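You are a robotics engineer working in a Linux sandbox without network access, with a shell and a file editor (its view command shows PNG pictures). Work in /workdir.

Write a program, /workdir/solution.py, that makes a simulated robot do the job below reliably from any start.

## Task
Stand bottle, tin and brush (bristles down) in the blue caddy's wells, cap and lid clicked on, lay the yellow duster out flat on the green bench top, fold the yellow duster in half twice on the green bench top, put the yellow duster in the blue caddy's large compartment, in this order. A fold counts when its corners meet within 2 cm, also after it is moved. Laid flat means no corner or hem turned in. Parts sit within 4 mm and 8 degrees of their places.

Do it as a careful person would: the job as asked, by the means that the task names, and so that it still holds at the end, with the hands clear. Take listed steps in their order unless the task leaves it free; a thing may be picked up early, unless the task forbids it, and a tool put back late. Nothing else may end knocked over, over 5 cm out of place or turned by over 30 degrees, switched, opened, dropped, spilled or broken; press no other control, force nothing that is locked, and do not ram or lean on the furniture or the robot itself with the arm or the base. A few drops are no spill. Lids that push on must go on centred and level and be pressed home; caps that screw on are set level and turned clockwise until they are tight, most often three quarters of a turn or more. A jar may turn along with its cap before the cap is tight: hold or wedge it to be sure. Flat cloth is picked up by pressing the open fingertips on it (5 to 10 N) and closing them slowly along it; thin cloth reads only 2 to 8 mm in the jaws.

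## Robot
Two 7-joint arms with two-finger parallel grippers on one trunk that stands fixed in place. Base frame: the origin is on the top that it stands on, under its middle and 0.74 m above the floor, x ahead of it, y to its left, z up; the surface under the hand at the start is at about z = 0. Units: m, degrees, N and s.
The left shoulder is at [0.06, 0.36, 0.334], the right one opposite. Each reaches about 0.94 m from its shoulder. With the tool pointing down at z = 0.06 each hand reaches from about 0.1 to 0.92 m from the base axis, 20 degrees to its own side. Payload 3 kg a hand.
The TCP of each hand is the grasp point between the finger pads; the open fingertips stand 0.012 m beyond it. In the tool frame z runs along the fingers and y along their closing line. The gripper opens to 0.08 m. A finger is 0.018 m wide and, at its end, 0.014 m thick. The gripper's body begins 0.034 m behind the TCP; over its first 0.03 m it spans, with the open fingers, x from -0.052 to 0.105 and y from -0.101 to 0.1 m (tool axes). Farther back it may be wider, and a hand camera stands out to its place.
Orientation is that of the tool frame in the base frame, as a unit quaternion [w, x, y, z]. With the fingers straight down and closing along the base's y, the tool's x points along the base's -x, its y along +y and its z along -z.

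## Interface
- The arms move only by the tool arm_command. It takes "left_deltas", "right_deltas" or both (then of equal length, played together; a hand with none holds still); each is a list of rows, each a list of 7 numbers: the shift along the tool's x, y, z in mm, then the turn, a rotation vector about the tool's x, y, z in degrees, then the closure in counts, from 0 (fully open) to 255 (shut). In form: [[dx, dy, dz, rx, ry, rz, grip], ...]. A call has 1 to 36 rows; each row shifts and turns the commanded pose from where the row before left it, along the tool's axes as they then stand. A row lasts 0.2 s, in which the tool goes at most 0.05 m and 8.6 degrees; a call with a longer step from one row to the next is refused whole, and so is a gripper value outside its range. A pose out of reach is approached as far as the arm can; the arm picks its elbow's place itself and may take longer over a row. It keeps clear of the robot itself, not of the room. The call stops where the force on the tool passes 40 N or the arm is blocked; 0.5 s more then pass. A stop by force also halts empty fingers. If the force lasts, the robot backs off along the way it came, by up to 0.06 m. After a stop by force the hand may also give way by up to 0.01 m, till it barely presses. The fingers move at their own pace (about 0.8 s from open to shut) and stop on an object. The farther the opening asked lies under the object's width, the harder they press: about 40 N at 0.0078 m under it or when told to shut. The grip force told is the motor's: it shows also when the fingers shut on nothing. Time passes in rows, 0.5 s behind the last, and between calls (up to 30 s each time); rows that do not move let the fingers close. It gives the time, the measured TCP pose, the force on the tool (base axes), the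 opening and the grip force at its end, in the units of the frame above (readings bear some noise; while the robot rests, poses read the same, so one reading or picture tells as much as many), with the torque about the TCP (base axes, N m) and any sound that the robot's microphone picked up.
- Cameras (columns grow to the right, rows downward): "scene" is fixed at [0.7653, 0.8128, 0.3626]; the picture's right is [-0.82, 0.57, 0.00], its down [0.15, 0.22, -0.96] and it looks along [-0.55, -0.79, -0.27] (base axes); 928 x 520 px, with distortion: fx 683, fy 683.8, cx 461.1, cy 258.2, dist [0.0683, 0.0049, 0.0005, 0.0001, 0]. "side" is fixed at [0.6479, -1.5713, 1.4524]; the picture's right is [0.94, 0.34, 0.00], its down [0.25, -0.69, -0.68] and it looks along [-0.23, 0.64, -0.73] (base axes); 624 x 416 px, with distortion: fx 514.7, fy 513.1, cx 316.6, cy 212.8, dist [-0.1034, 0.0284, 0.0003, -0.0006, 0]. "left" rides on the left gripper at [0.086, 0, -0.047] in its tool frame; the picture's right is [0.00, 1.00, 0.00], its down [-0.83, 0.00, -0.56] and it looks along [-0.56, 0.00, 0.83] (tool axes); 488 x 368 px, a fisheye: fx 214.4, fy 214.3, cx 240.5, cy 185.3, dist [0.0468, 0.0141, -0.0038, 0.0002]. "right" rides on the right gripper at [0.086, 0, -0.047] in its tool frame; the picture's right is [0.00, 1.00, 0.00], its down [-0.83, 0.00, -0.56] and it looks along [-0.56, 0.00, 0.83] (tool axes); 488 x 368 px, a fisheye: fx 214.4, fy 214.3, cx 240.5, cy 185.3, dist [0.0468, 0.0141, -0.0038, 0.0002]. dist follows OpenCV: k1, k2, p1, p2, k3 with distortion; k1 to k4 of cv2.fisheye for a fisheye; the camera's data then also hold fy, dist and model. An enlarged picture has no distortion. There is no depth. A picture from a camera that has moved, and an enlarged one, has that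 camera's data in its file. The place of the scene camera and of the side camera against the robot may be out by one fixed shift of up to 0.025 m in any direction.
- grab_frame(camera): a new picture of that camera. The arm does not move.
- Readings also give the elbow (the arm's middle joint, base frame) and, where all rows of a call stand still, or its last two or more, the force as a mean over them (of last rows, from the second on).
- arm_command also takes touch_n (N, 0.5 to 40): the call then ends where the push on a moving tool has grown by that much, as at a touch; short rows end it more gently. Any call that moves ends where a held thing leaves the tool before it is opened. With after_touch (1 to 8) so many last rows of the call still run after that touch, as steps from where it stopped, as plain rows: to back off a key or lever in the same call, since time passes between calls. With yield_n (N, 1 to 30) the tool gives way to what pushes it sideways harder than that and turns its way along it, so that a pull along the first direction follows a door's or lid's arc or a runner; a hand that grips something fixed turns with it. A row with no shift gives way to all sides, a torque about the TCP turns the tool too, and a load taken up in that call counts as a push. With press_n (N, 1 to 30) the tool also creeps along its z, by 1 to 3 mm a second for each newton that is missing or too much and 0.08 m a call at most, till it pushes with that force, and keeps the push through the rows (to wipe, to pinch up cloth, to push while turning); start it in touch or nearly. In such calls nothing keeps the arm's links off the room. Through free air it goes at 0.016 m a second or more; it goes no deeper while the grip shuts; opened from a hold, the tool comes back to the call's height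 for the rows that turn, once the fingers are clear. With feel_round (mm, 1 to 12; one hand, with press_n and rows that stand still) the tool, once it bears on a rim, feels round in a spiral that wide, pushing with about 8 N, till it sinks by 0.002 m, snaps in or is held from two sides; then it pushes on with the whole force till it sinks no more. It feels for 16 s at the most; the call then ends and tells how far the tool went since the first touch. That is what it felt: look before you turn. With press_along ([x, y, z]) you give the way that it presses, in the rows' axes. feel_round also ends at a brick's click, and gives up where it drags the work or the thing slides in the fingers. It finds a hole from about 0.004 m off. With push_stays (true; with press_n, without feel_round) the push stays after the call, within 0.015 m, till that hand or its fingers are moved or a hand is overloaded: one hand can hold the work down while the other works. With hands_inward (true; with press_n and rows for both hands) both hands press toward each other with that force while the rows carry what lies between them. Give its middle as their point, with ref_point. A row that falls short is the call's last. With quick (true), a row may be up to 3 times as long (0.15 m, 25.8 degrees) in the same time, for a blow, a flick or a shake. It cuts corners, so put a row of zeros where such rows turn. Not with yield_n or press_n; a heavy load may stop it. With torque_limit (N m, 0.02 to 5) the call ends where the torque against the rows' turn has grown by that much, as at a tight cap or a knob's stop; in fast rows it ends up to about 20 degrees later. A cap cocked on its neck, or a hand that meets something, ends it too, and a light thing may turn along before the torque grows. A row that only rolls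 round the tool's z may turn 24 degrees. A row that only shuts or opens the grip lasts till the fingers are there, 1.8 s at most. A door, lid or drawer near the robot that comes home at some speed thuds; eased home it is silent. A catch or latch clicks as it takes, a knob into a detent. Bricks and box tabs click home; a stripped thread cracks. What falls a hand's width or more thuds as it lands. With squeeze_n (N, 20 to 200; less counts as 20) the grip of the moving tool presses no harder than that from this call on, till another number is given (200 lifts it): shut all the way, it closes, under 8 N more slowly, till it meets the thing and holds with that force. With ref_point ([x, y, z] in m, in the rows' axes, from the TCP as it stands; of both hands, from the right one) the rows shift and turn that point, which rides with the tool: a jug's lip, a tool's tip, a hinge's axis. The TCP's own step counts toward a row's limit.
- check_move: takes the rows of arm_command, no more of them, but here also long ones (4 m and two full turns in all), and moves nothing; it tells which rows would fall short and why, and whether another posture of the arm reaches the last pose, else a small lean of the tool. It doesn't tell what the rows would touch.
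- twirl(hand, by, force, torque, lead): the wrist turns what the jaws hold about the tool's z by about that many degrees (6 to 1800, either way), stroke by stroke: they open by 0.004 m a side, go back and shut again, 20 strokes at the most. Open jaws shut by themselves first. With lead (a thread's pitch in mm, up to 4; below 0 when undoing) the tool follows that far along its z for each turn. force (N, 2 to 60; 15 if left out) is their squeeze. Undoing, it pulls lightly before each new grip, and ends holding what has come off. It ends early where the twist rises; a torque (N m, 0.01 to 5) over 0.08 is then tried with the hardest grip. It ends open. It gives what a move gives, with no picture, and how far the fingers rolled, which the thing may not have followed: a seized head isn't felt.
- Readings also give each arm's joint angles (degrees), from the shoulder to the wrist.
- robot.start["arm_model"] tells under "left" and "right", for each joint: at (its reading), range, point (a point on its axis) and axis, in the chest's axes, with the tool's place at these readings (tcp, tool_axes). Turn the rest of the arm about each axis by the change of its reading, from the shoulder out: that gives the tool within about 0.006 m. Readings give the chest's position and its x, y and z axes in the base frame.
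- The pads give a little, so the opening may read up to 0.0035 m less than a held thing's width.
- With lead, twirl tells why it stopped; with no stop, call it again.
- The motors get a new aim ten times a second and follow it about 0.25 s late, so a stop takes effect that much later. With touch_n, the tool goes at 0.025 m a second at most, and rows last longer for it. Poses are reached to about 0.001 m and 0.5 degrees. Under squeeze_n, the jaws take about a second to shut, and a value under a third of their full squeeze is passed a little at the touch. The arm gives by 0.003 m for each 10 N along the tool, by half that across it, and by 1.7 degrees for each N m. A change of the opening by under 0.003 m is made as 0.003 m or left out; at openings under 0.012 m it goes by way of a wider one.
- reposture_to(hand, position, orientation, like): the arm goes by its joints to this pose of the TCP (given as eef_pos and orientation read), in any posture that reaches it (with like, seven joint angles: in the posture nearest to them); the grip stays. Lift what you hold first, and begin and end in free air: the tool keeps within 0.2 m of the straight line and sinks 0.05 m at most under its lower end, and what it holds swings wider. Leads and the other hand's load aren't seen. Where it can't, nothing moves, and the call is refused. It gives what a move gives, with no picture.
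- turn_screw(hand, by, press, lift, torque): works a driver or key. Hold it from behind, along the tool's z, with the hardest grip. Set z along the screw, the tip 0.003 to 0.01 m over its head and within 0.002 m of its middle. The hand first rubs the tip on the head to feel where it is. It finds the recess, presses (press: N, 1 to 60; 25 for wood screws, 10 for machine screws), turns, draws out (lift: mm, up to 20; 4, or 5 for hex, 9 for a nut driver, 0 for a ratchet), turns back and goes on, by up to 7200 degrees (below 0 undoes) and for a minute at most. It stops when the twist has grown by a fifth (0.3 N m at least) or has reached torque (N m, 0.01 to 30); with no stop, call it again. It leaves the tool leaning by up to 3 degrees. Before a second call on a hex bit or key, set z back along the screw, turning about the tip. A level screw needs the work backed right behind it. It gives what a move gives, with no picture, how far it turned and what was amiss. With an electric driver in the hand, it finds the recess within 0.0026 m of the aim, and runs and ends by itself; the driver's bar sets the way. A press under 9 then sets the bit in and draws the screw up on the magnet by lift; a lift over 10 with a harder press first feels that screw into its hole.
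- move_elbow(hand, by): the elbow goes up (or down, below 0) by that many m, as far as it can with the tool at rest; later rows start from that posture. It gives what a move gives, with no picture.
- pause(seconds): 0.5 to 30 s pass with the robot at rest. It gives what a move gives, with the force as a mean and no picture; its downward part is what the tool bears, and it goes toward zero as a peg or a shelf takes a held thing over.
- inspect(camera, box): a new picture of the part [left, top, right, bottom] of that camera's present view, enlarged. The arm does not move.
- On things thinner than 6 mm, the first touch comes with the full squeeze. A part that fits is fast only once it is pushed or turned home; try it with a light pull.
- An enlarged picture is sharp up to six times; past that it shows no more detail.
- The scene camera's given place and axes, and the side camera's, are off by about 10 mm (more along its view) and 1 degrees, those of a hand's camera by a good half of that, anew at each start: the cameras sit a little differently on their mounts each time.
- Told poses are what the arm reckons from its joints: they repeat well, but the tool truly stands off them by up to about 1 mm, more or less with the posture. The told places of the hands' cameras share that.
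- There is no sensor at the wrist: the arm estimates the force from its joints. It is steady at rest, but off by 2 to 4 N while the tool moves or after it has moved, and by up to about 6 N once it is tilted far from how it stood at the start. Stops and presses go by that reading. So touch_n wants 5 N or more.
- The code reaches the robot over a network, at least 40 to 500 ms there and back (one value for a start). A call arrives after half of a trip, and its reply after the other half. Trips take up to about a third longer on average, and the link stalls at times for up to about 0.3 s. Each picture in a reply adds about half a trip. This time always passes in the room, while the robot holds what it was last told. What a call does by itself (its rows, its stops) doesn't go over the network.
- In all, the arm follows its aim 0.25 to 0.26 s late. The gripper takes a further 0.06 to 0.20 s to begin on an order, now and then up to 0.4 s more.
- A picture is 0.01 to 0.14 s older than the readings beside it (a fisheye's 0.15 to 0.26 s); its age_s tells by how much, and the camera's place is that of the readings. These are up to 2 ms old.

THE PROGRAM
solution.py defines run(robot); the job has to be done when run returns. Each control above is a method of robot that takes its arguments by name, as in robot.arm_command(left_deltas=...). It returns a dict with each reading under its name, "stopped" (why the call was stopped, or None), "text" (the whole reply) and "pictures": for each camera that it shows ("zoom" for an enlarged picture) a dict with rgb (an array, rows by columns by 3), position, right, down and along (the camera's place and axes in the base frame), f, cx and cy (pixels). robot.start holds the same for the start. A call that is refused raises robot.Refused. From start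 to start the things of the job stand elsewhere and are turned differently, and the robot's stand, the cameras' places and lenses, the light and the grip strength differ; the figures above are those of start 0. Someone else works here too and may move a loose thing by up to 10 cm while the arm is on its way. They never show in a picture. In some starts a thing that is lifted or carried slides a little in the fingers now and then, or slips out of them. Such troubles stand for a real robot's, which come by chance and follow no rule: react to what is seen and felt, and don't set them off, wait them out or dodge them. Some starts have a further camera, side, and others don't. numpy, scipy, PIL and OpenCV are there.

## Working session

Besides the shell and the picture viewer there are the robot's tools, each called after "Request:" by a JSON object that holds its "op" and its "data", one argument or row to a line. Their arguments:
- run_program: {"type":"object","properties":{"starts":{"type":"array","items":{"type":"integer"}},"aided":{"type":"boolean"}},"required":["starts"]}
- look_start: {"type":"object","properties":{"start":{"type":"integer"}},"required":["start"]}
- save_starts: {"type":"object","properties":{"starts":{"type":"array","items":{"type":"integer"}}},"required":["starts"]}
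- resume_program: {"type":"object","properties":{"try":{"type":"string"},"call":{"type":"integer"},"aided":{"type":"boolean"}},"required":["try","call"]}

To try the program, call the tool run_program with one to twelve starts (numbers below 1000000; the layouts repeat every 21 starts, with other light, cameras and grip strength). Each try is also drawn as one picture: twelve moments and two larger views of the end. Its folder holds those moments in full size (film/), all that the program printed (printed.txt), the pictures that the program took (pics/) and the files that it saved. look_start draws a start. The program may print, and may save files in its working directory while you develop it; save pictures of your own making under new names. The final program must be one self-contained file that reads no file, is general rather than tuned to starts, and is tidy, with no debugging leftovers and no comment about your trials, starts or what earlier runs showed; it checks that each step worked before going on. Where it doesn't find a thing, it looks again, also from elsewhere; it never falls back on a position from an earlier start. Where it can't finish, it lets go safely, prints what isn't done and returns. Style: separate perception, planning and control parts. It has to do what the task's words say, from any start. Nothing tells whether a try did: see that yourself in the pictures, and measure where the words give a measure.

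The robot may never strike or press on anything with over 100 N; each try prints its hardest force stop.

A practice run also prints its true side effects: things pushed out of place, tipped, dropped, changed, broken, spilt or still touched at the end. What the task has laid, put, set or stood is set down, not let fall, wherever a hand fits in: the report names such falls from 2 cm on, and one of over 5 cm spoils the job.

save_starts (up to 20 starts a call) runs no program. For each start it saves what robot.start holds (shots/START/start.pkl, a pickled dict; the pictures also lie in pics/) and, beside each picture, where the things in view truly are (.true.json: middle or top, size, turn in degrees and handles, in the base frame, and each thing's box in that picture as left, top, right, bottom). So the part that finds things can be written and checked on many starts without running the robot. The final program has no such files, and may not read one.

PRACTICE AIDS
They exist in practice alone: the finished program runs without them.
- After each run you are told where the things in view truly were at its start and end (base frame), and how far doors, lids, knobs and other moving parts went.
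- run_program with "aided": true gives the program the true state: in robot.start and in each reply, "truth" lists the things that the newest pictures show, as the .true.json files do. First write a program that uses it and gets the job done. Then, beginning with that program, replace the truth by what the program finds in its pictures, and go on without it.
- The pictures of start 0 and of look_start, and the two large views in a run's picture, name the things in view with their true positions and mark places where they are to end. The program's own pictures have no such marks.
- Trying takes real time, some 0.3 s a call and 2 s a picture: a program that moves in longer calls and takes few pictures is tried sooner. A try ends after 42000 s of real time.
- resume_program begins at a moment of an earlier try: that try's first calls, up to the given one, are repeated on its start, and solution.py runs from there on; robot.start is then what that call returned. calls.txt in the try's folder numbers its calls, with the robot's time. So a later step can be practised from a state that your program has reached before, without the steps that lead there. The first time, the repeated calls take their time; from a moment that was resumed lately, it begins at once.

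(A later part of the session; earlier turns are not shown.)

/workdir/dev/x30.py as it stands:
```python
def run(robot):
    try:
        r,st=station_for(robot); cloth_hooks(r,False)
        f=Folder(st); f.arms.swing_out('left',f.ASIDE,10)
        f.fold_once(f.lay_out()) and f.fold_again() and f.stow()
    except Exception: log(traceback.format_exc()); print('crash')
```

View /workdir/my/m1.png

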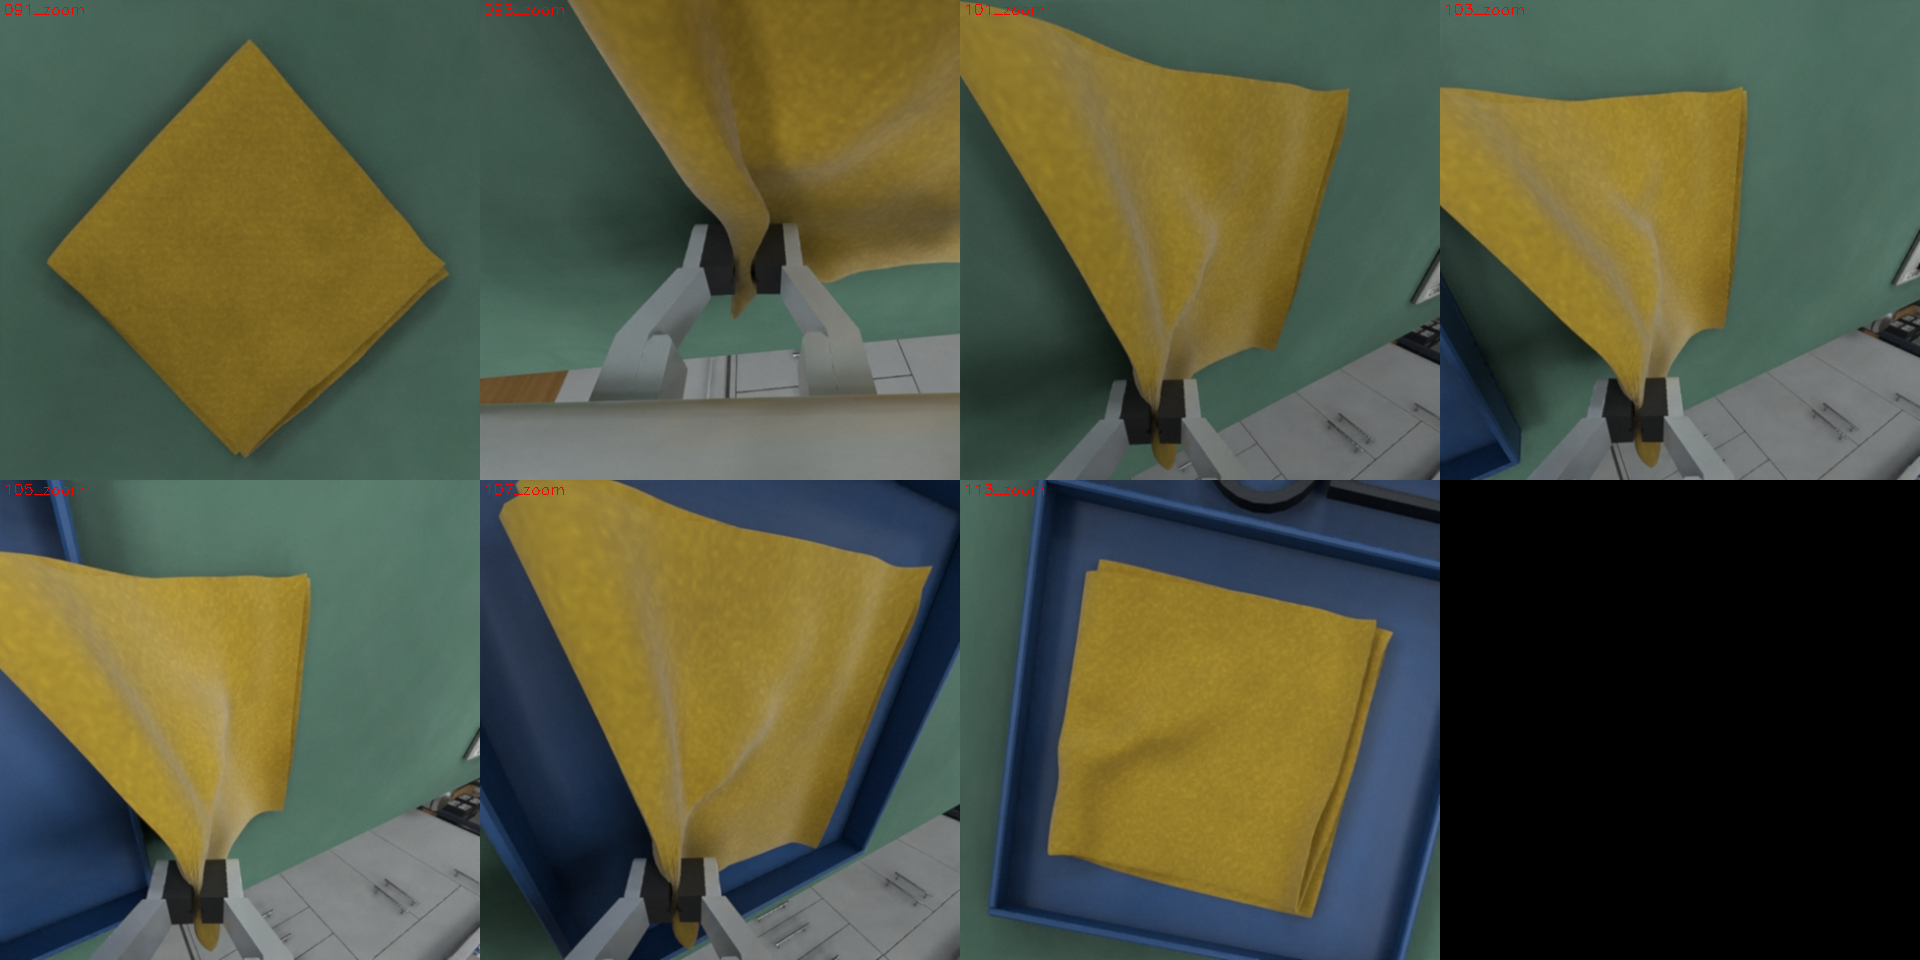

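```bash
cd /workdir && wc -l src/* dev/hook.py dev/clothhook.py dev/x30.py && cat src/a_common.py src/c_plan.py
```

```text
  149 src/a_common.py
  394 src/b_see.py
  398 src/c_plan.py
  155 src/d_control.py
  220 src/e_job.py
  182 src/f_fold.py
   55 dev/hook.py
   50 dev/clothhook.py
    6 dev/x30.py
 1609 total
"""Packs the panel-care kit into its caddy, then lays out, folds and stows the duster.

Everything is reckoned in the bench frame: the base frame turned so that u runs along the
bench and v across it.  Lengths are in metres, angles in degrees.
"""
from collections import namedtuple
from itertools import chain, combinations, islice, product

import cv2
import numpy as np
from scipy.spatial import cKDTree
from scipy.spatial.transform import Rotation


# ======================================================================================
# Geometry and the shapes of things
# ======================================================================================

def turn(axes, *angles):
    """Rotation matrix of successive turns about the moving axes."""
    return Rotation.from_euler(axes, angles if len(angles) > 1 else angles[0], degrees=True).as_matrix()


def heading(angle):
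    return np.array([np.cos(np.radians(angle)), np.sin(np.radians(angle))])


def bearing(vector):
    return float(np.degrees(np.arctan2(vector[1], vector[0])))


def wrap(angle, about=0.0, period=360.0):
    """The equivalent of an angle that is nearest to another."""
    return about + (angle - about + period / 2) % period - period / 2


def length(vector):
    return np.linalg.norm(vector, axis=-1)


def unit(vector):
    return vector / np.maximum(length(vector)[..., None], 1e-12)


def left_of(vector):
    """A level vector turned a quarter anticlockwise."""
    return vector @ [[0, 1], [-1, 0]]


def ring(radius, z, count=96):
    return np.column_stack([radius * heading(np.arange(count) * 360 / count).T, np.full(count, z)])


def corners(half_u, half_v, z):
    return np.array([[half_u, half_v, z], [-half_u, half_v, z], [-half_u, -half_v, z], [half_u, -half_v, z]])


def lathe(*profile):
    """Points of a round body, from (radius, height) pairs."""
    return np.vstack([ring(radius, z) for radius, z in profile])


UP = np.array([0.0, 0.0, 1.0])
TO_BENCH = turn('Z', 45)
BENCH = (-0.29, 0.89, -0.34, 0.44)          # u and v limits of the bench top
HANDS = ('left', 'right')
FINGERS_DOWN = np.diag([-1.0, 1.0, -1.0])


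def on_bench(point, margin=0.0):
    return BENCH[0] + margin < point[0] < BENCH[1] - margin and BENCH[2] + margin < point[1] < BENCH[3] - margin


class Pose(namedtuple('Pose', 'u v z yaw pitch roll gap', defaults=(0.0, 0.0, 0.08))):
    """A hand's pose.  At yaw 0 its camera is on the -u side and its jaws close along v;
    a positive pitch points the fingers toward the camera's side."""

    @property
    def point(self):
        return np.array(self[:3])

    @property
    def axes(self):
        return turn('Z', self.yaw) @ FINGERS_DOWN @ turn('XY', self.roll, self.pitch)

    def but(self, **changes):
        return self._replace(**changes)

    def shifted(self, du=0.0, dv=0.0, dz=0.0):
        return self.but(u=self.u + du, v=self.v + dv, z=self.z + dz)


class Place(namedtuple('Place', 'u v z yaw tilt roll', defaults=(0.0, 0.0, 0.0))):
    """Where a thing's own frame is: its foot's middle, and how it is turned."""

    @property
    def point(self):
        return np.array(self[:3])

    @property
    def axes(self):
        return turn('ZYX', self.yaw, self.tilt, self.roll)

    def carry(self, points):
        return self.point + np.asarray(points) @ self.axes.T

    @property
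    def upright(self):
        return self.tilt == 0 and self.roll == 0


CADDY_HALF, CADDY_FLOOR, CADDY_RIM = (0.110, 0.145), 0.004, 0.023
COMPARTMENT = (0.0, 0.040)                  # middle of the large compartment, in the caddy
COMPARTMENT_HALF = (0.106, 0.101)
BOARD_TOP = 0.008
DUSTER_SIDE = 0.296

# colour: the colour that a part is known by;  patch: points of the surface of that colour
# hull: points of the whole part;  width: across the jaws;  grip: height of the grasp point
# well: its place in the caddy;  seat: height of its foot there;  mouth: height where it enters
# host: the part that it clicks on to
Part = namedtuple('Part', 'colour patch hull width height grip well seat mouth host', defaults=(None,))

CAP_HULL = lathe((0.0125, 0.0), (0.0125, 0.0225))
LID_HULL = lathe((0.025, 0.0), (0.025, 0.0125))
BRUSH_BACK = np.vstack([corners(0.0335, 0.0095, 0.017), corners(0.035, 0.009, 0.019), corners(0.033, 0.011, 0.019),
                        corners(0.035, 0.009, 0.031), corners(0.033, 0.011, 0.031), corners(0.032, 0.008, 0.034)])
PARTS = {
    'bottle': Part('teal', lathe((0.0169, 0.0295), (0.0169, 0.0552)),
                   lathe((0.017, 0.0), (0.017, 0.063), (0.0095, 0.079), (0.005, 0.086)),
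                   0.034, 0.086, 0.052, (0.074, -0.103), CADDY_FLOOR, 0.026),
    'tin': Part('cream', ring(0.0205, 0.0338), lathe((0.024, 0.0), (0.024, 0.034)),
                0.048, 0.034, 0.036, (0.012, -0.103), CADDY_FLOOR, 0.018),
    'brush': Part('wood', BRUSH_BACK, np.vstack([BRUSH_BACK, corners(0.032, 0.009, 0.0)]),
                  0.022, 0.034, 0.034, (-0.062, -0.103), CADDY_FLOOR, 0.020),
    'cap': Part('teal', CAP_HULL, CAP_HULL, 0.026, 0.023, 0.0165, (0.074, -0.103), 0.0725, 0.090, 'bottle'),
    'lid': Part('red', LID_HULL, LID_HULL, 0.050, 0.013, 0.0160, (0.012, -0.103), 0.030, 0.038, 'tin'),
}


def seat_of(name, caddy):
    """The place where a part is to end."""
    return Place(*caddy.carry([*PARTS[name].well, PARTS[name].seat]), caddy.yaw)


def in_caddy(point, caddy, margin=0.0):
    return (np.abs((point - caddy.point) @ caddy.axes)[:2] < np.add(CADDY_HALF, margin)).all()


# ======================================================================================
# Planning
# ======================================================================================

def underside(x, y, z, step=0.006):
    """Points that fill a level rectangle."""
    xs, ys = (np.linspace(*span, int((span[1] - span[0]) / step) + 2) for span in (x, y))
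    return np.array([(a, b, z) for a in xs for b in ys])


HAND_BODY = np.vstack([underside((-0.026, 0.026), (-0.101, 0.101), -0.036),
                       underside((-0.033, 0.033), (-0.101, 0.101), -0.075, 0.02),
                       underside((-0.052, -0.026), (-0.02, 0.02), -0.034),
                       underside((-0.052, -0.05), (-0.02, 0.02), -0.07),
                       underside((0.072, 0.105), (-0.014, 0.014), -0.036),
                       underside((-0.05, 0.05), (-0.05, 0.05), -0.13, 0.025)])
FINGER = np.vstack([underside((-0.009, 0.009), (0.0, 0.014), 0.012), underside((-0.011, 0.011), (0.014, 0.026), -0.02)])


def hand_points(pose):
    finger = FINGER + [0, pose.gap / 2, 0]
    return pose.point + np.vstack([HAND_BODY, finger, finger * [1, -1, 1]]) @ pose.axes.T


class Relief:
    """A height map of the things on the bench, each grown sideways by a margin."""
    CELL = 0.002
    CORNER = np.array([BENCH[0] - 0.2, BENCH[2] - 0.2])

    def __init__(self, solids, margin):
        self.heights = np.zeros((600, 800), np.float32)
        levels = [(z, points[points[:, 2] > z - 0.002]) for points in solids for z in np.unique(points[:, 2].round(3))]
        for z, points in sorted(levels, key=lambda level: level[0]):
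            outline = cv2.convexHull(self.cells(points).astype(np.int32))
            cv2.fillConvexPoly(self.heights, outline, float(z))
            cv2.polylines(self.heights, [outline], True, float(z), int(2 * margin / self.CELL) + 1)

    def cells(self, points):
        return np.clip(np.round((points[:, :2] - self.CORNER) / self.CELL).astype(int), 0, (799, 599))

    def room(self, points):
        """By how much points could sink before one of them meets something."""
        column, row = self.cells(points).T
        return (points[:, 2] - self.heights[row, column]).min()


class Scene:
    """What was last seen on the bench."""

    def __init__(self, shoulders):
        self.shoulders, self.shoulder = shoulders, shoulders['right']
        self.columns = [(point[:2], 0.07) for point in shoulders.values()] + [(np.zeros(2), 0.05)]
        self.caddy, self.duster, self.parts = None, None, {}

    def relief(self, margin, without=None):
        solids = [place.carry(PARTS[name].hull) for name, place in self.parts.items() if name != without]
        solids += [self.caddy.carry(corners(*CADDY_HALF, CADDY_RIM))]
        solids += [] if self.duster is None else [self.duster]
        return Relief(solids, margin)

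    def camera_is_clear(self, pose):
        """Whether the hand's camera keeps off the arms' bases and the post between them."""
        camera = (pose.point + pose.axes @ (0.09, 0, -0.05))[:2]
        return all(length(camera - middle) > radius + 0.02 for middle, radius in self.columns)

    def crowding(self, point, hand):
        """By how much a hand is too near to the robot's own parts, or to the bench's edge."""
        gaps = [length(hand[::4, :2] - middle).min() - radius - 0.015 for middle, radius in self.columns]
        gaps += [length((point - self.shoulder)[:2]) - 0.31, 0.0 if on_bench(point, 0.05) else -0.05]
        return -sum(min(gap, 0.0) for gap in gaps)

    def easy_yaw(self, point):
        """The middle of the right hand's range of yaw at a point."""
        return wrap(bearing(point - self.shoulder), 60) + 45


Hold = namedtuple('Hold', 'shift axes')     # a held part's frame in the hand's


def hold_of(pose, place):
    return Hold((place.point - pose.point) @ pose.axes, pose.axes.T @ place.axes)


def held_points(name, hold, pose):
    return pose.point + (hold.shift + PARTS[name].hull @ hold.axes.T) @ pose.axes.T


def grasps(name, scene):
    """Poses that take a standing part without touching its neighbours, the easiest first."""
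    part, place = PARTS[name], scene.parts[name]
    relief, easy = scene.relief(0.003, name), scene.easy_yaw(place.point)
    yaws = [easy + turn_by for turn_by in (0, -25, 25, -55, 55, -85, 85, -115, -150)]
    if name == 'brush':
        yaws = sorted((wrap(place.yaw + flip, easy) for flip in (0, 180)), key=lambda yaw: abs(yaw - easy))
    for yaw in yaws:
        for pitch in (-15, -21, 0):
            pose = Pose(place.u, place.v, place.z + part.grip, yaw, pitch, 0, part.width + 0.016)
            if relief.room(hand_points(pose)) > 0.0 and scene.camera_is_clear(pose):
                yield pose


def settings(name, scene, grasp, target):
    """Poses that stand a part, taken at `grasp`, at a target; those with the least turning first."""
    part, easy = PARTS[name], scene.easy_yaw(target.point)
    if name == 'brush':
        yaws = [wrap(grasp.yaw - scene.parts[name].yaw + target.yaw + flip, easy) for flip in (0, 180)]
    else:
        yaws = [grasp.yaw] + [wrap(target.yaw + yaw, easy) for yaw in range(0, 360, 15)]
    poses = [grasp.but(u=target.u, v=target.v, z=target.z + part.grip, yaw=yaw, gap=part.width + 0.012)
             for yaw in yaws if abs(yaw - easy) < 140]
    relief = scene.relief(0.006, name)
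    return sorted(poses, key=lambda pose: abs(pose.yaw - grasp.yaw)
                  - 1e5 * min(0.0, relief.room(hand_points(pose)[:len(HAND_BODY)]) - 0.009))


def carry_route(name, scene, hold, start, end):
    """The route that carries a part lowest over the bench while the arm keeps well off the robot."""
    relief = scene.relief(0.012, name)
    side = np.cross(UP, unit((end.point - start.point) * [1, 1, 0]))
    share = np.linspace(0, 1, int(length(end.point - start.point) / 0.03) + 4)
    swerves = np.linspace(-0.18, 0.18, 25)
    bends = 6 * (swerves[:, None] - swerves) ** 2 + (np.abs(swerves[:, None] - swerves) > 0.035)
    totals, stations, choices = np.where(np.abs(swerves) < 1e-6, 0.0, 1e3), [], []
    for done in share:
        pose = start.but(u=0.0, v=0.0, z=0.0, yaw=np.interp(done, (0.2, 0.95), (start.yaw, end.yaw)), gap=0.0)
        hand = hand_points(pose.but(gap=PARTS[name].width))
        load = np.vstack([hand, held_points(name, hold, pose)])
        points = (start.point + done * (end.point - start.point) + np.outer(swerves, side)) * [1, 1, 0]
        needs = np.array([0.014 - relief.room(load + point) for point in points])
        costs = needs + [4 * scene.crowding(point, hand + point) for point in points]
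        stations.append([pose.but(u=u, v=v, z=z) for (u, v, _), z in zip(points, needs)])
        choices.append((totals + bends).argmin(axis=1))
        totals = costs + ((totals + bends).min(axis=1) if done else totals)
    lane, route = len(swerves) // 2, []
    for station, choice in zip(stations[::-1], choices[::-1]):
        route.insert(0, station[lane])
        lane = choice[lane]
    needs = np.array([pose.z for pose in route])
    needs[[0, -1]] = np.maximum(needs[[0, -1]], (start.z, end.z))
    apart = np.abs(np.arange(len(needs))[:, None] - np.arange(len(needs)))
    heights = (needs - 0.015 * np.maximum(apart - 1, 0)).max(axis=1)
    return [pose.but(z=z) for pose, z in zip(route, heights)] + [end.but(gap=0.0)]


def free_spots(scene, near, name):
    """Bare spots of the bench with room for the hand all round, the nearest first."""
    relief = scene.relief(0.004, name)
    spots = [np.array([u, v, 0.0]) for u in np.arange(0.1, 0.8, 0.03) for v in np.arange(-0.05, 0.38, 0.03)]
    free = [spot for spot in spots if length((spot - scene.shoulder)[:2]) > 0.33
            and relief.room(spot + lathe((0.02, 0.001), (0.06, 0.001), (0.09, 0.03), (0.125, 0.03))) > 0]
    return sorted(free, key=lambda spot: length(spot - near))


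# ---- the duster

# A way to lay held cloth down.  end: where the hands' middle ends;  way: the bearing that they lead it along
# profile: from the hang on, how far short of the end they are, and how high;  lean: how far the fingers point back
Lay = namedtuple('Lay', 'end way profile lean')

WHOLE = ((0.29, 0.33), (0.28, 0.285), (0.235, 0.225), (0.10, 0.08), (0.037, 0.025), (0.0, 0.0165))
HALVED = ((0.19, 0.175), (0.18, 0.14), (0.13, 0.105), (0.03, 0.035), (0.0, 0.027))
Lays = namedtuple('Lays', 'spot spreads fold')
TOWARD_LEFT = heading(135)

# The second fold: how much of the strip's end the jaws gather, and the arc (share of the way, height) that they take.
GATHER = 0.036
ARC = ((0.02, 0.03), (0.11, 0.06), (0.29, 0.095), (0.5, 0.112), (0.72, 0.095), (0.9, 0.055), (1.0, 0.025))
# Stowing: how far short of its end the hand is, and how high, as it draws the folded duster over the caddy's wall.
OVER_WALL = ((0.30, 0.05), (0.235, 0.075), (0.135, 0.075), (0.045, 0.05), (0.0, 0.036))


def plan_lays(caddy):
    """Where the duster is laid at each step: on clear bench beside the caddy, in both hands' reach."""
    spot = np.array([np.clip(caddy.carry(corners(*CADDY_HALF, 0))[:, 0].min() - 0.19, 0.24, 0.32), 0.26])
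    crease = np.array([spot[0], np.clip(caddy.carry([*COMPARTMENT, 0])[1] + 0.05, 0.32, 0.385)])
    return Lays(spot, (Lay(spot + (0, 0.135), 90, WHOLE, 0), Lay(spot - (0, 0.13), -90, WHOLE, 0)),
                Lay(crease, 90, HALVED, 25))


def tip_drop(pitch):
    """How far the fingertips reach below the grasp point."""
    return 0.012 * np.cos(np.radians(pitch)) + 0.009 * abs(np.sin(np.radians(pitch)))


def wrist_bend(pose, shoulder):
    """About how far the wrist is bent at a pose on the bench.  A straight wrist misreads forces."""
    away, lean = (pose.point - shoulder)[:2], np.degrees(pose.axes[:2, 2])
    return np.hypot(max(112 * (length(away) - 0.35) - 1.4 * lean @ unit(away), 0), lean @ left_of(unit(away)))


def hands_are_clear(poses):
    return len(poses) < 2 or cKDTree(hand_points(poses['left'])).query(hand_points(poses['right']))[0].min() > 0.010


def share_out(scene, *poses, hands=('right', 'left')):
    """Gives each pose to the hand on its side, leaning so that the wrists are bent and the hands
    keep apart, with the fingertips just off the cloth.  None if the hands would meet."""
    leans = []
    for hand, pose in zip(hands, sorted(poses, key=lambda pose: pose.point[:2] @ TOWARD_LEFT)):
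        yaw = wrap(pose.yaw, 135 if hand == 'right' else -45)
        options = [pose.but(z=pose.z + tip_drop(pitch), yaw=yaw, pitch=pitch) for pitch in (0, 5, -5, 10, -10, 15, -15)]
        leans.append([(abs(option.pitch - 1) + 4 * max(0, 15 - wrist_bend(option, scene.shoulders[hand])), option)
                      for option in options])
    choices = sorted(product(*leans), key=lambda choice: sum(cost for cost, _ in choice))
    return next(filter(hands_are_clear, (dict(zip(hands, [pose for _, pose in choice])) for choice in choices)), None)


def pinch_at(point, facing, gap, z=0.004):
    """A pinch whose jaws close across the direction that the back of the hand faces."""
    return Pose(point[0], point[1], z, bearing(facing), 0.0, 0.0, gap)


def tip_pinch(tip, toward, inset):
    """A square corner is taken by the hem that leads toward the other hand, a narrow tip across its width."""
    if tip.angle < 75:
        inward = unit(tip.legs.sum(axis=0))
        return pinch_at(tip.point + 0.015 * inward, inward, 0.06)
    hem, other = sorted(tip.legs, key=lambda leg: -leg @ toward)
    hem = unit(toward) if inset > 0.02 else hem
    inward = left_of(hem) * np.sign(left_of(hem) @ other)
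    return pinch_at(tip.point + inset * hem + 0.012 * inward, hem, 0.05)


def spreading_grips(scene, outline, led):
    """Pinches to hang the duster from, each with the spacing for the hang: first the two ends of a
    straight hem, then two tips that stick out of the heap, and last any one part that sticks out.
    What trailed when the duster was last led along the bench is likelier to be a hem than a crease."""
    middle, options = middle_of(outline), []
    if in_caddy(np.append(middle, 0), scene.caddy):
        yield share_out(scene, pinch_at(middle, heading(scene.caddy.yaw + 90), 0.05, 0.012)), 0.0
    for a, b in combinations(find_tips(outline), 2):
        span, lead = b.point - a.point, 150 * ((a.point + b.point) / 2 - middle) @ led
        in_line = min((a.legs @ unit(span)).max(), -(b.legs @ unit(span)).min()) > 0.95
        flaw = abs(a.angle - 90) + abs(b.angle - 90)
        if in_line and flaw < 30 and 0.85 < length(span) / DUSTER_SIDE < 1.05:
            options.append((flaw + lead + 0.4 * abs(wrap(bearing(span), 0, 180)), a, b, 0.04, None))
        elif 0.1 < length(span) < 1.05 * DUSTER_SIDE:
            cost = sum(500 - 1000 * length(tip.point - middle) + 2 * max(0, tip.angle - 92) for tip in (a, b))
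            options.append((cost + lead, a, b, 0.013, 0.25))
    for _, a, b, inset, spacing in sorted(options, key=lambda option: option[0]):
        grips = share_out(scene, tip_pinch(a, b.point - a.point, inset), tip_pinch(b, a.point - b.point, inset))
        if grips:
            yield grips, spacing
    for point in (outline[np.argmax(length(outline - middle))], outline[np.argmax(outline[:, 0])]):
        inward = unit(middle - point)
        yield share_out(scene, pinch_at(point + 0.02 * inward, inward, 0.06)), 0.0


def is_spread(quad):
    """Whether the duster lies open, though a hem may stand up or a corner be turned in."""
    return quad.sides.min() > 0.88 * DUSTER_SIDE and quad.dent < 0.03


def is_flat(quad):
    return quad.sides.min() > 0.967 * DUSTER_SIDE and quad.dent < 0.007


def lies_handy(quad, spot):
    """Whether the duster lies near a spot and about square to the bench."""
    return length(quad.corners.mean(axis=0) - spot) < 0.08 and abs(bearing(quad.corners[1] - quad.corners[0])) < 15


def is_folded(quad, times):
    """Whether the outline is that of the duster folded in half so many times, with no layer sticking out."""
    whole = DUSTER_SIDE * np.array([1.0 if times == 1 else 0.5, 0.5] * 2)
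    return quad.dent < 0.012 and np.abs(quad.sides - whole).max() < 0.013


def in_compartment(outline, caddy):
    inside = (outline - caddy.point[:2]) @ caddy.axes[:2, :2] - COMPARTMENT
    return (np.abs(inside).max(axis=0) < COMPARTMENT_HALF).all()


def skew(quad):
    """By how much the first diagonal is longer than the second."""
    return length(quad.corners[2] - quad.corners[0]) - length(quad.corners[3] - quad.corners[1])


def corner_strokes(scene, quad, strokes):
    """For each hand, where its shut fingertips rest on one of the given corners, and that corner's stroke."""
    plan = {}
    for corner, stroke in strokes.items():
        outward = unit(quad.corners[corner] - quad.corners[corner - 2])
        hand, facing = ('left', (1, 0)) if outward[0] < 0 else ('right', (-1, 0))
        tip = pinch_at(quad.corners[corner] - 0.035 * outward, facing, 0.0)
        plan[hand] = share_out(scene, tip, hands=[hand])[hand], stroke
    return plan


def smoothing_strokes(scene, quad, led):
    """Strokes that draw the duster away from the hem that it was led by, so that this hem lies down."""
    trailing = np.argsort(quad.corners @ led)[:2]
    return corner_strokes(scene, quad, {corner: -0.035 * led for corner in trailing})


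def squaring_strokes(scene, quad):
    """Strokes that stretch the shorter diagonal."""
    stretch = 0.001 + 0.45 * abs(skew(quad))
    return corner_strokes(scene, quad, {corner: stretch * unit(quad.corners[corner] - quad.corners[corner - 2])
                                        for corner in ((1, 3) if skew(quad) > 0 else (0, 2))})


def crease_grips(scene, quad, way):
    """Pinches at the middles of two opposite hems, which hang the duster folded in half.  The half that
    is laid underneath takes the longer way round the fold, so they are shifted toward the other half."""
    a, b = (np.mean(side_toward(quad, way + side), axis=0) - 0.003 * heading(way) for side in (-90, 90))
    along = unit(b - a)
    return share_out(scene, pinch_at(a + 0.021 * along, along, 0.04), pinch_at(b - 0.021 * along, -along, 0.04))


def edge_pinch(edge, inward, facing, depth, z):
    """A pinch with one finger on the cloth and the other, tilted down to the bench, just beside its edge."""
    gap = depth + 0.006
    pinch = pinch_at(edge + (depth - gap / 2) * inward, facing, gap, z)
    return pinch.but(roll=-2.7 * np.sign(left_of(facing) @ inward))


def strip_end(outline, ends, outward):
    """The two points of the once folded duster's end that lie just inside its hems and its crease,
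    given about where the corners of that end are."""
    points = []
    for corner, side, inset in zip(ends, (-1, 1), (0.020, 0.014)):
        near = outline[length(outline - corner) < max(0.04, 0.025 + length(outline - corner).min())]
        across = side * unit(ends[1] - ends[0])
        line = corner + (((near - corner) @ across).max() - inset) * across
        points.append(crossing(near, line, outward)[1])
    return np.array(points)


def end_grips(scene, outline, ends, along):
    """Pinches that gather both layers at the end of the once folded duster."""
    hems, crease = strip_end(outline, ends, -along)
    return share_out(scene, edge_pinch(hems, along, -left_of(along), GATHER, 0.006),
                     edge_pinch(crease, along, left_of(along), GATHER, 0.006))


def folding_paths(held, far_end):
    """The hands' arcs that bring the gathered end down on the far one.  It is led a little past,
    since the upper half falls back when the folded duster is drawn along."""
    across = unit(far_end[1] - far_end[0])
    span = (held['left'].point - held['right'].point)[:2]
    first = far_end[0] - (GATHER - 0.003) * left_of(across)
    goals, swing = {'right': first, 'left': first + length(span) * across}, bearing(across) - bearing(span)
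    return {hand: [pose.shifted(*share * (goals[hand] - pose.point[:2])).but(
                z=z, yaw=pose.yaw + share * swing, roll=(1 - share) * pose.roll) for share, z in ARC]
            for hand, pose in held.items()}


def ironing_path(pose, along):
    """From where a hand set the gathered end down: it opens to give the pleat room, then strokes and presses it flat."""
    opening = [pose.shifted(*gap / 2 * along).but(gap=gap) for gap in (0.015, 0.03, 0.045)]
    behind, on_end = (pose.shifted(*way * along).but(gap=0.0, z=tip_drop(pose.pitch)) for way in (-0.015, GATHER - 0.012))
    return [*opening, opening[-1].but(z=0.06), behind.but(z=0.06), behind.but(z=0.06), behind.shifted(dz=0.012),
            on_end.shifted(dz=0.011), *[on_end.shifted(dz=0.0025)] * 10, on_end.but(z=0.06)]


def bundle_grip(scene, outline, quad):
    """A pinch that gathers the twice folded duster's last crease, far from the loose corners, and the way that it sweeps."""
    hems, closed = side_toward(quad, 0)
    inward = left_of(unit(closed - hems))
    edge, _ = crossing(outline, closed - 0.034 * unit(closed - hems), inward)
    return share_out(scene, edge_pinch(edge, inward, closed - hems, 0.032, 0.009)), inward


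def stowing_path(held, caddy):
    """Draws the folded duster over the caddy's wall, keeping its loose corners on the ground as long as may be."""
    way, end = heading(caddy.yaw), caddy.carry([COMPARTMENT[0] + 0.066, COMPARTMENT[1] + 0.032, 0])[:2]
    to_go = (end - held.point[:2]) @ way
    return [held.shifted(*0.004 * way).but(z=0.03)] + [
        Pose(*(end - short * way), z, caddy.yaw + 96, 5, -25, 0.0) for short, z in OVER_WALL if short < max(to_go - 0.01, 0.14)]


def laying_paths(scene, held, spacing, lay):
    """The hands' paths up to the hang, and from there down to where the cloth lies."""
    across = wrap(lay.way + 90, 135, 180)
    points = np.array([held[hand].point[:2] for hand in held])
    span = held['left'].point - held['right'].point if len(held) == 2 else np.zeros(2)
    before = np.array([*points.mean(axis=0), wrap(bearing(span), 135), length(span[:2])])
    after = np.array([*(lay.end - lay.profile[0][0] * heading(lay.way)), across,
                      before[3] + 0.003 if spacing is None else spacing])
    up, down = {}, {}
    for hand, pose in held.items():
        side, yaw = (0.5, across - 180) if hand == 'left' else (-0.5, across)
        pitch, roll = pose.pitch, lay.lean * np.sin(np.radians(lay.way - yaw))
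        if lay.profile is WHOLE:
            last = pinch_at(lay.end + side * after[3] * heading(across), heading(yaw), 0.0)
            pitch = share_out(scene, last, hands=[hand])[hand].pitch
        up[hand] = [pose.but(z=0.06)]
        for done in (0.25, 0.5, 0.75, 1.0):
            u, v, angle, apart = before + done * (after - before)
            up[hand].append(Pose(*(np.array([u, v]) + side * apart * heading(angle)),
                                 np.interp(done, (0, 0.5), (0.06, lay.profile[0][1])), pose.yaw + done * (yaw - pose.yaw),
                                 *[np.interp(done, (0.25, 1), ends) for ends in ((pose.pitch, pitch), (0, roll))], 0.0))
        down[hand] = [up[hand][-1].shifted(*(lay.profile[0][0] - short) * heading(lay.way)).but(z=z)
                      for short, z in lay.profile[1:]]
    return up, down
```

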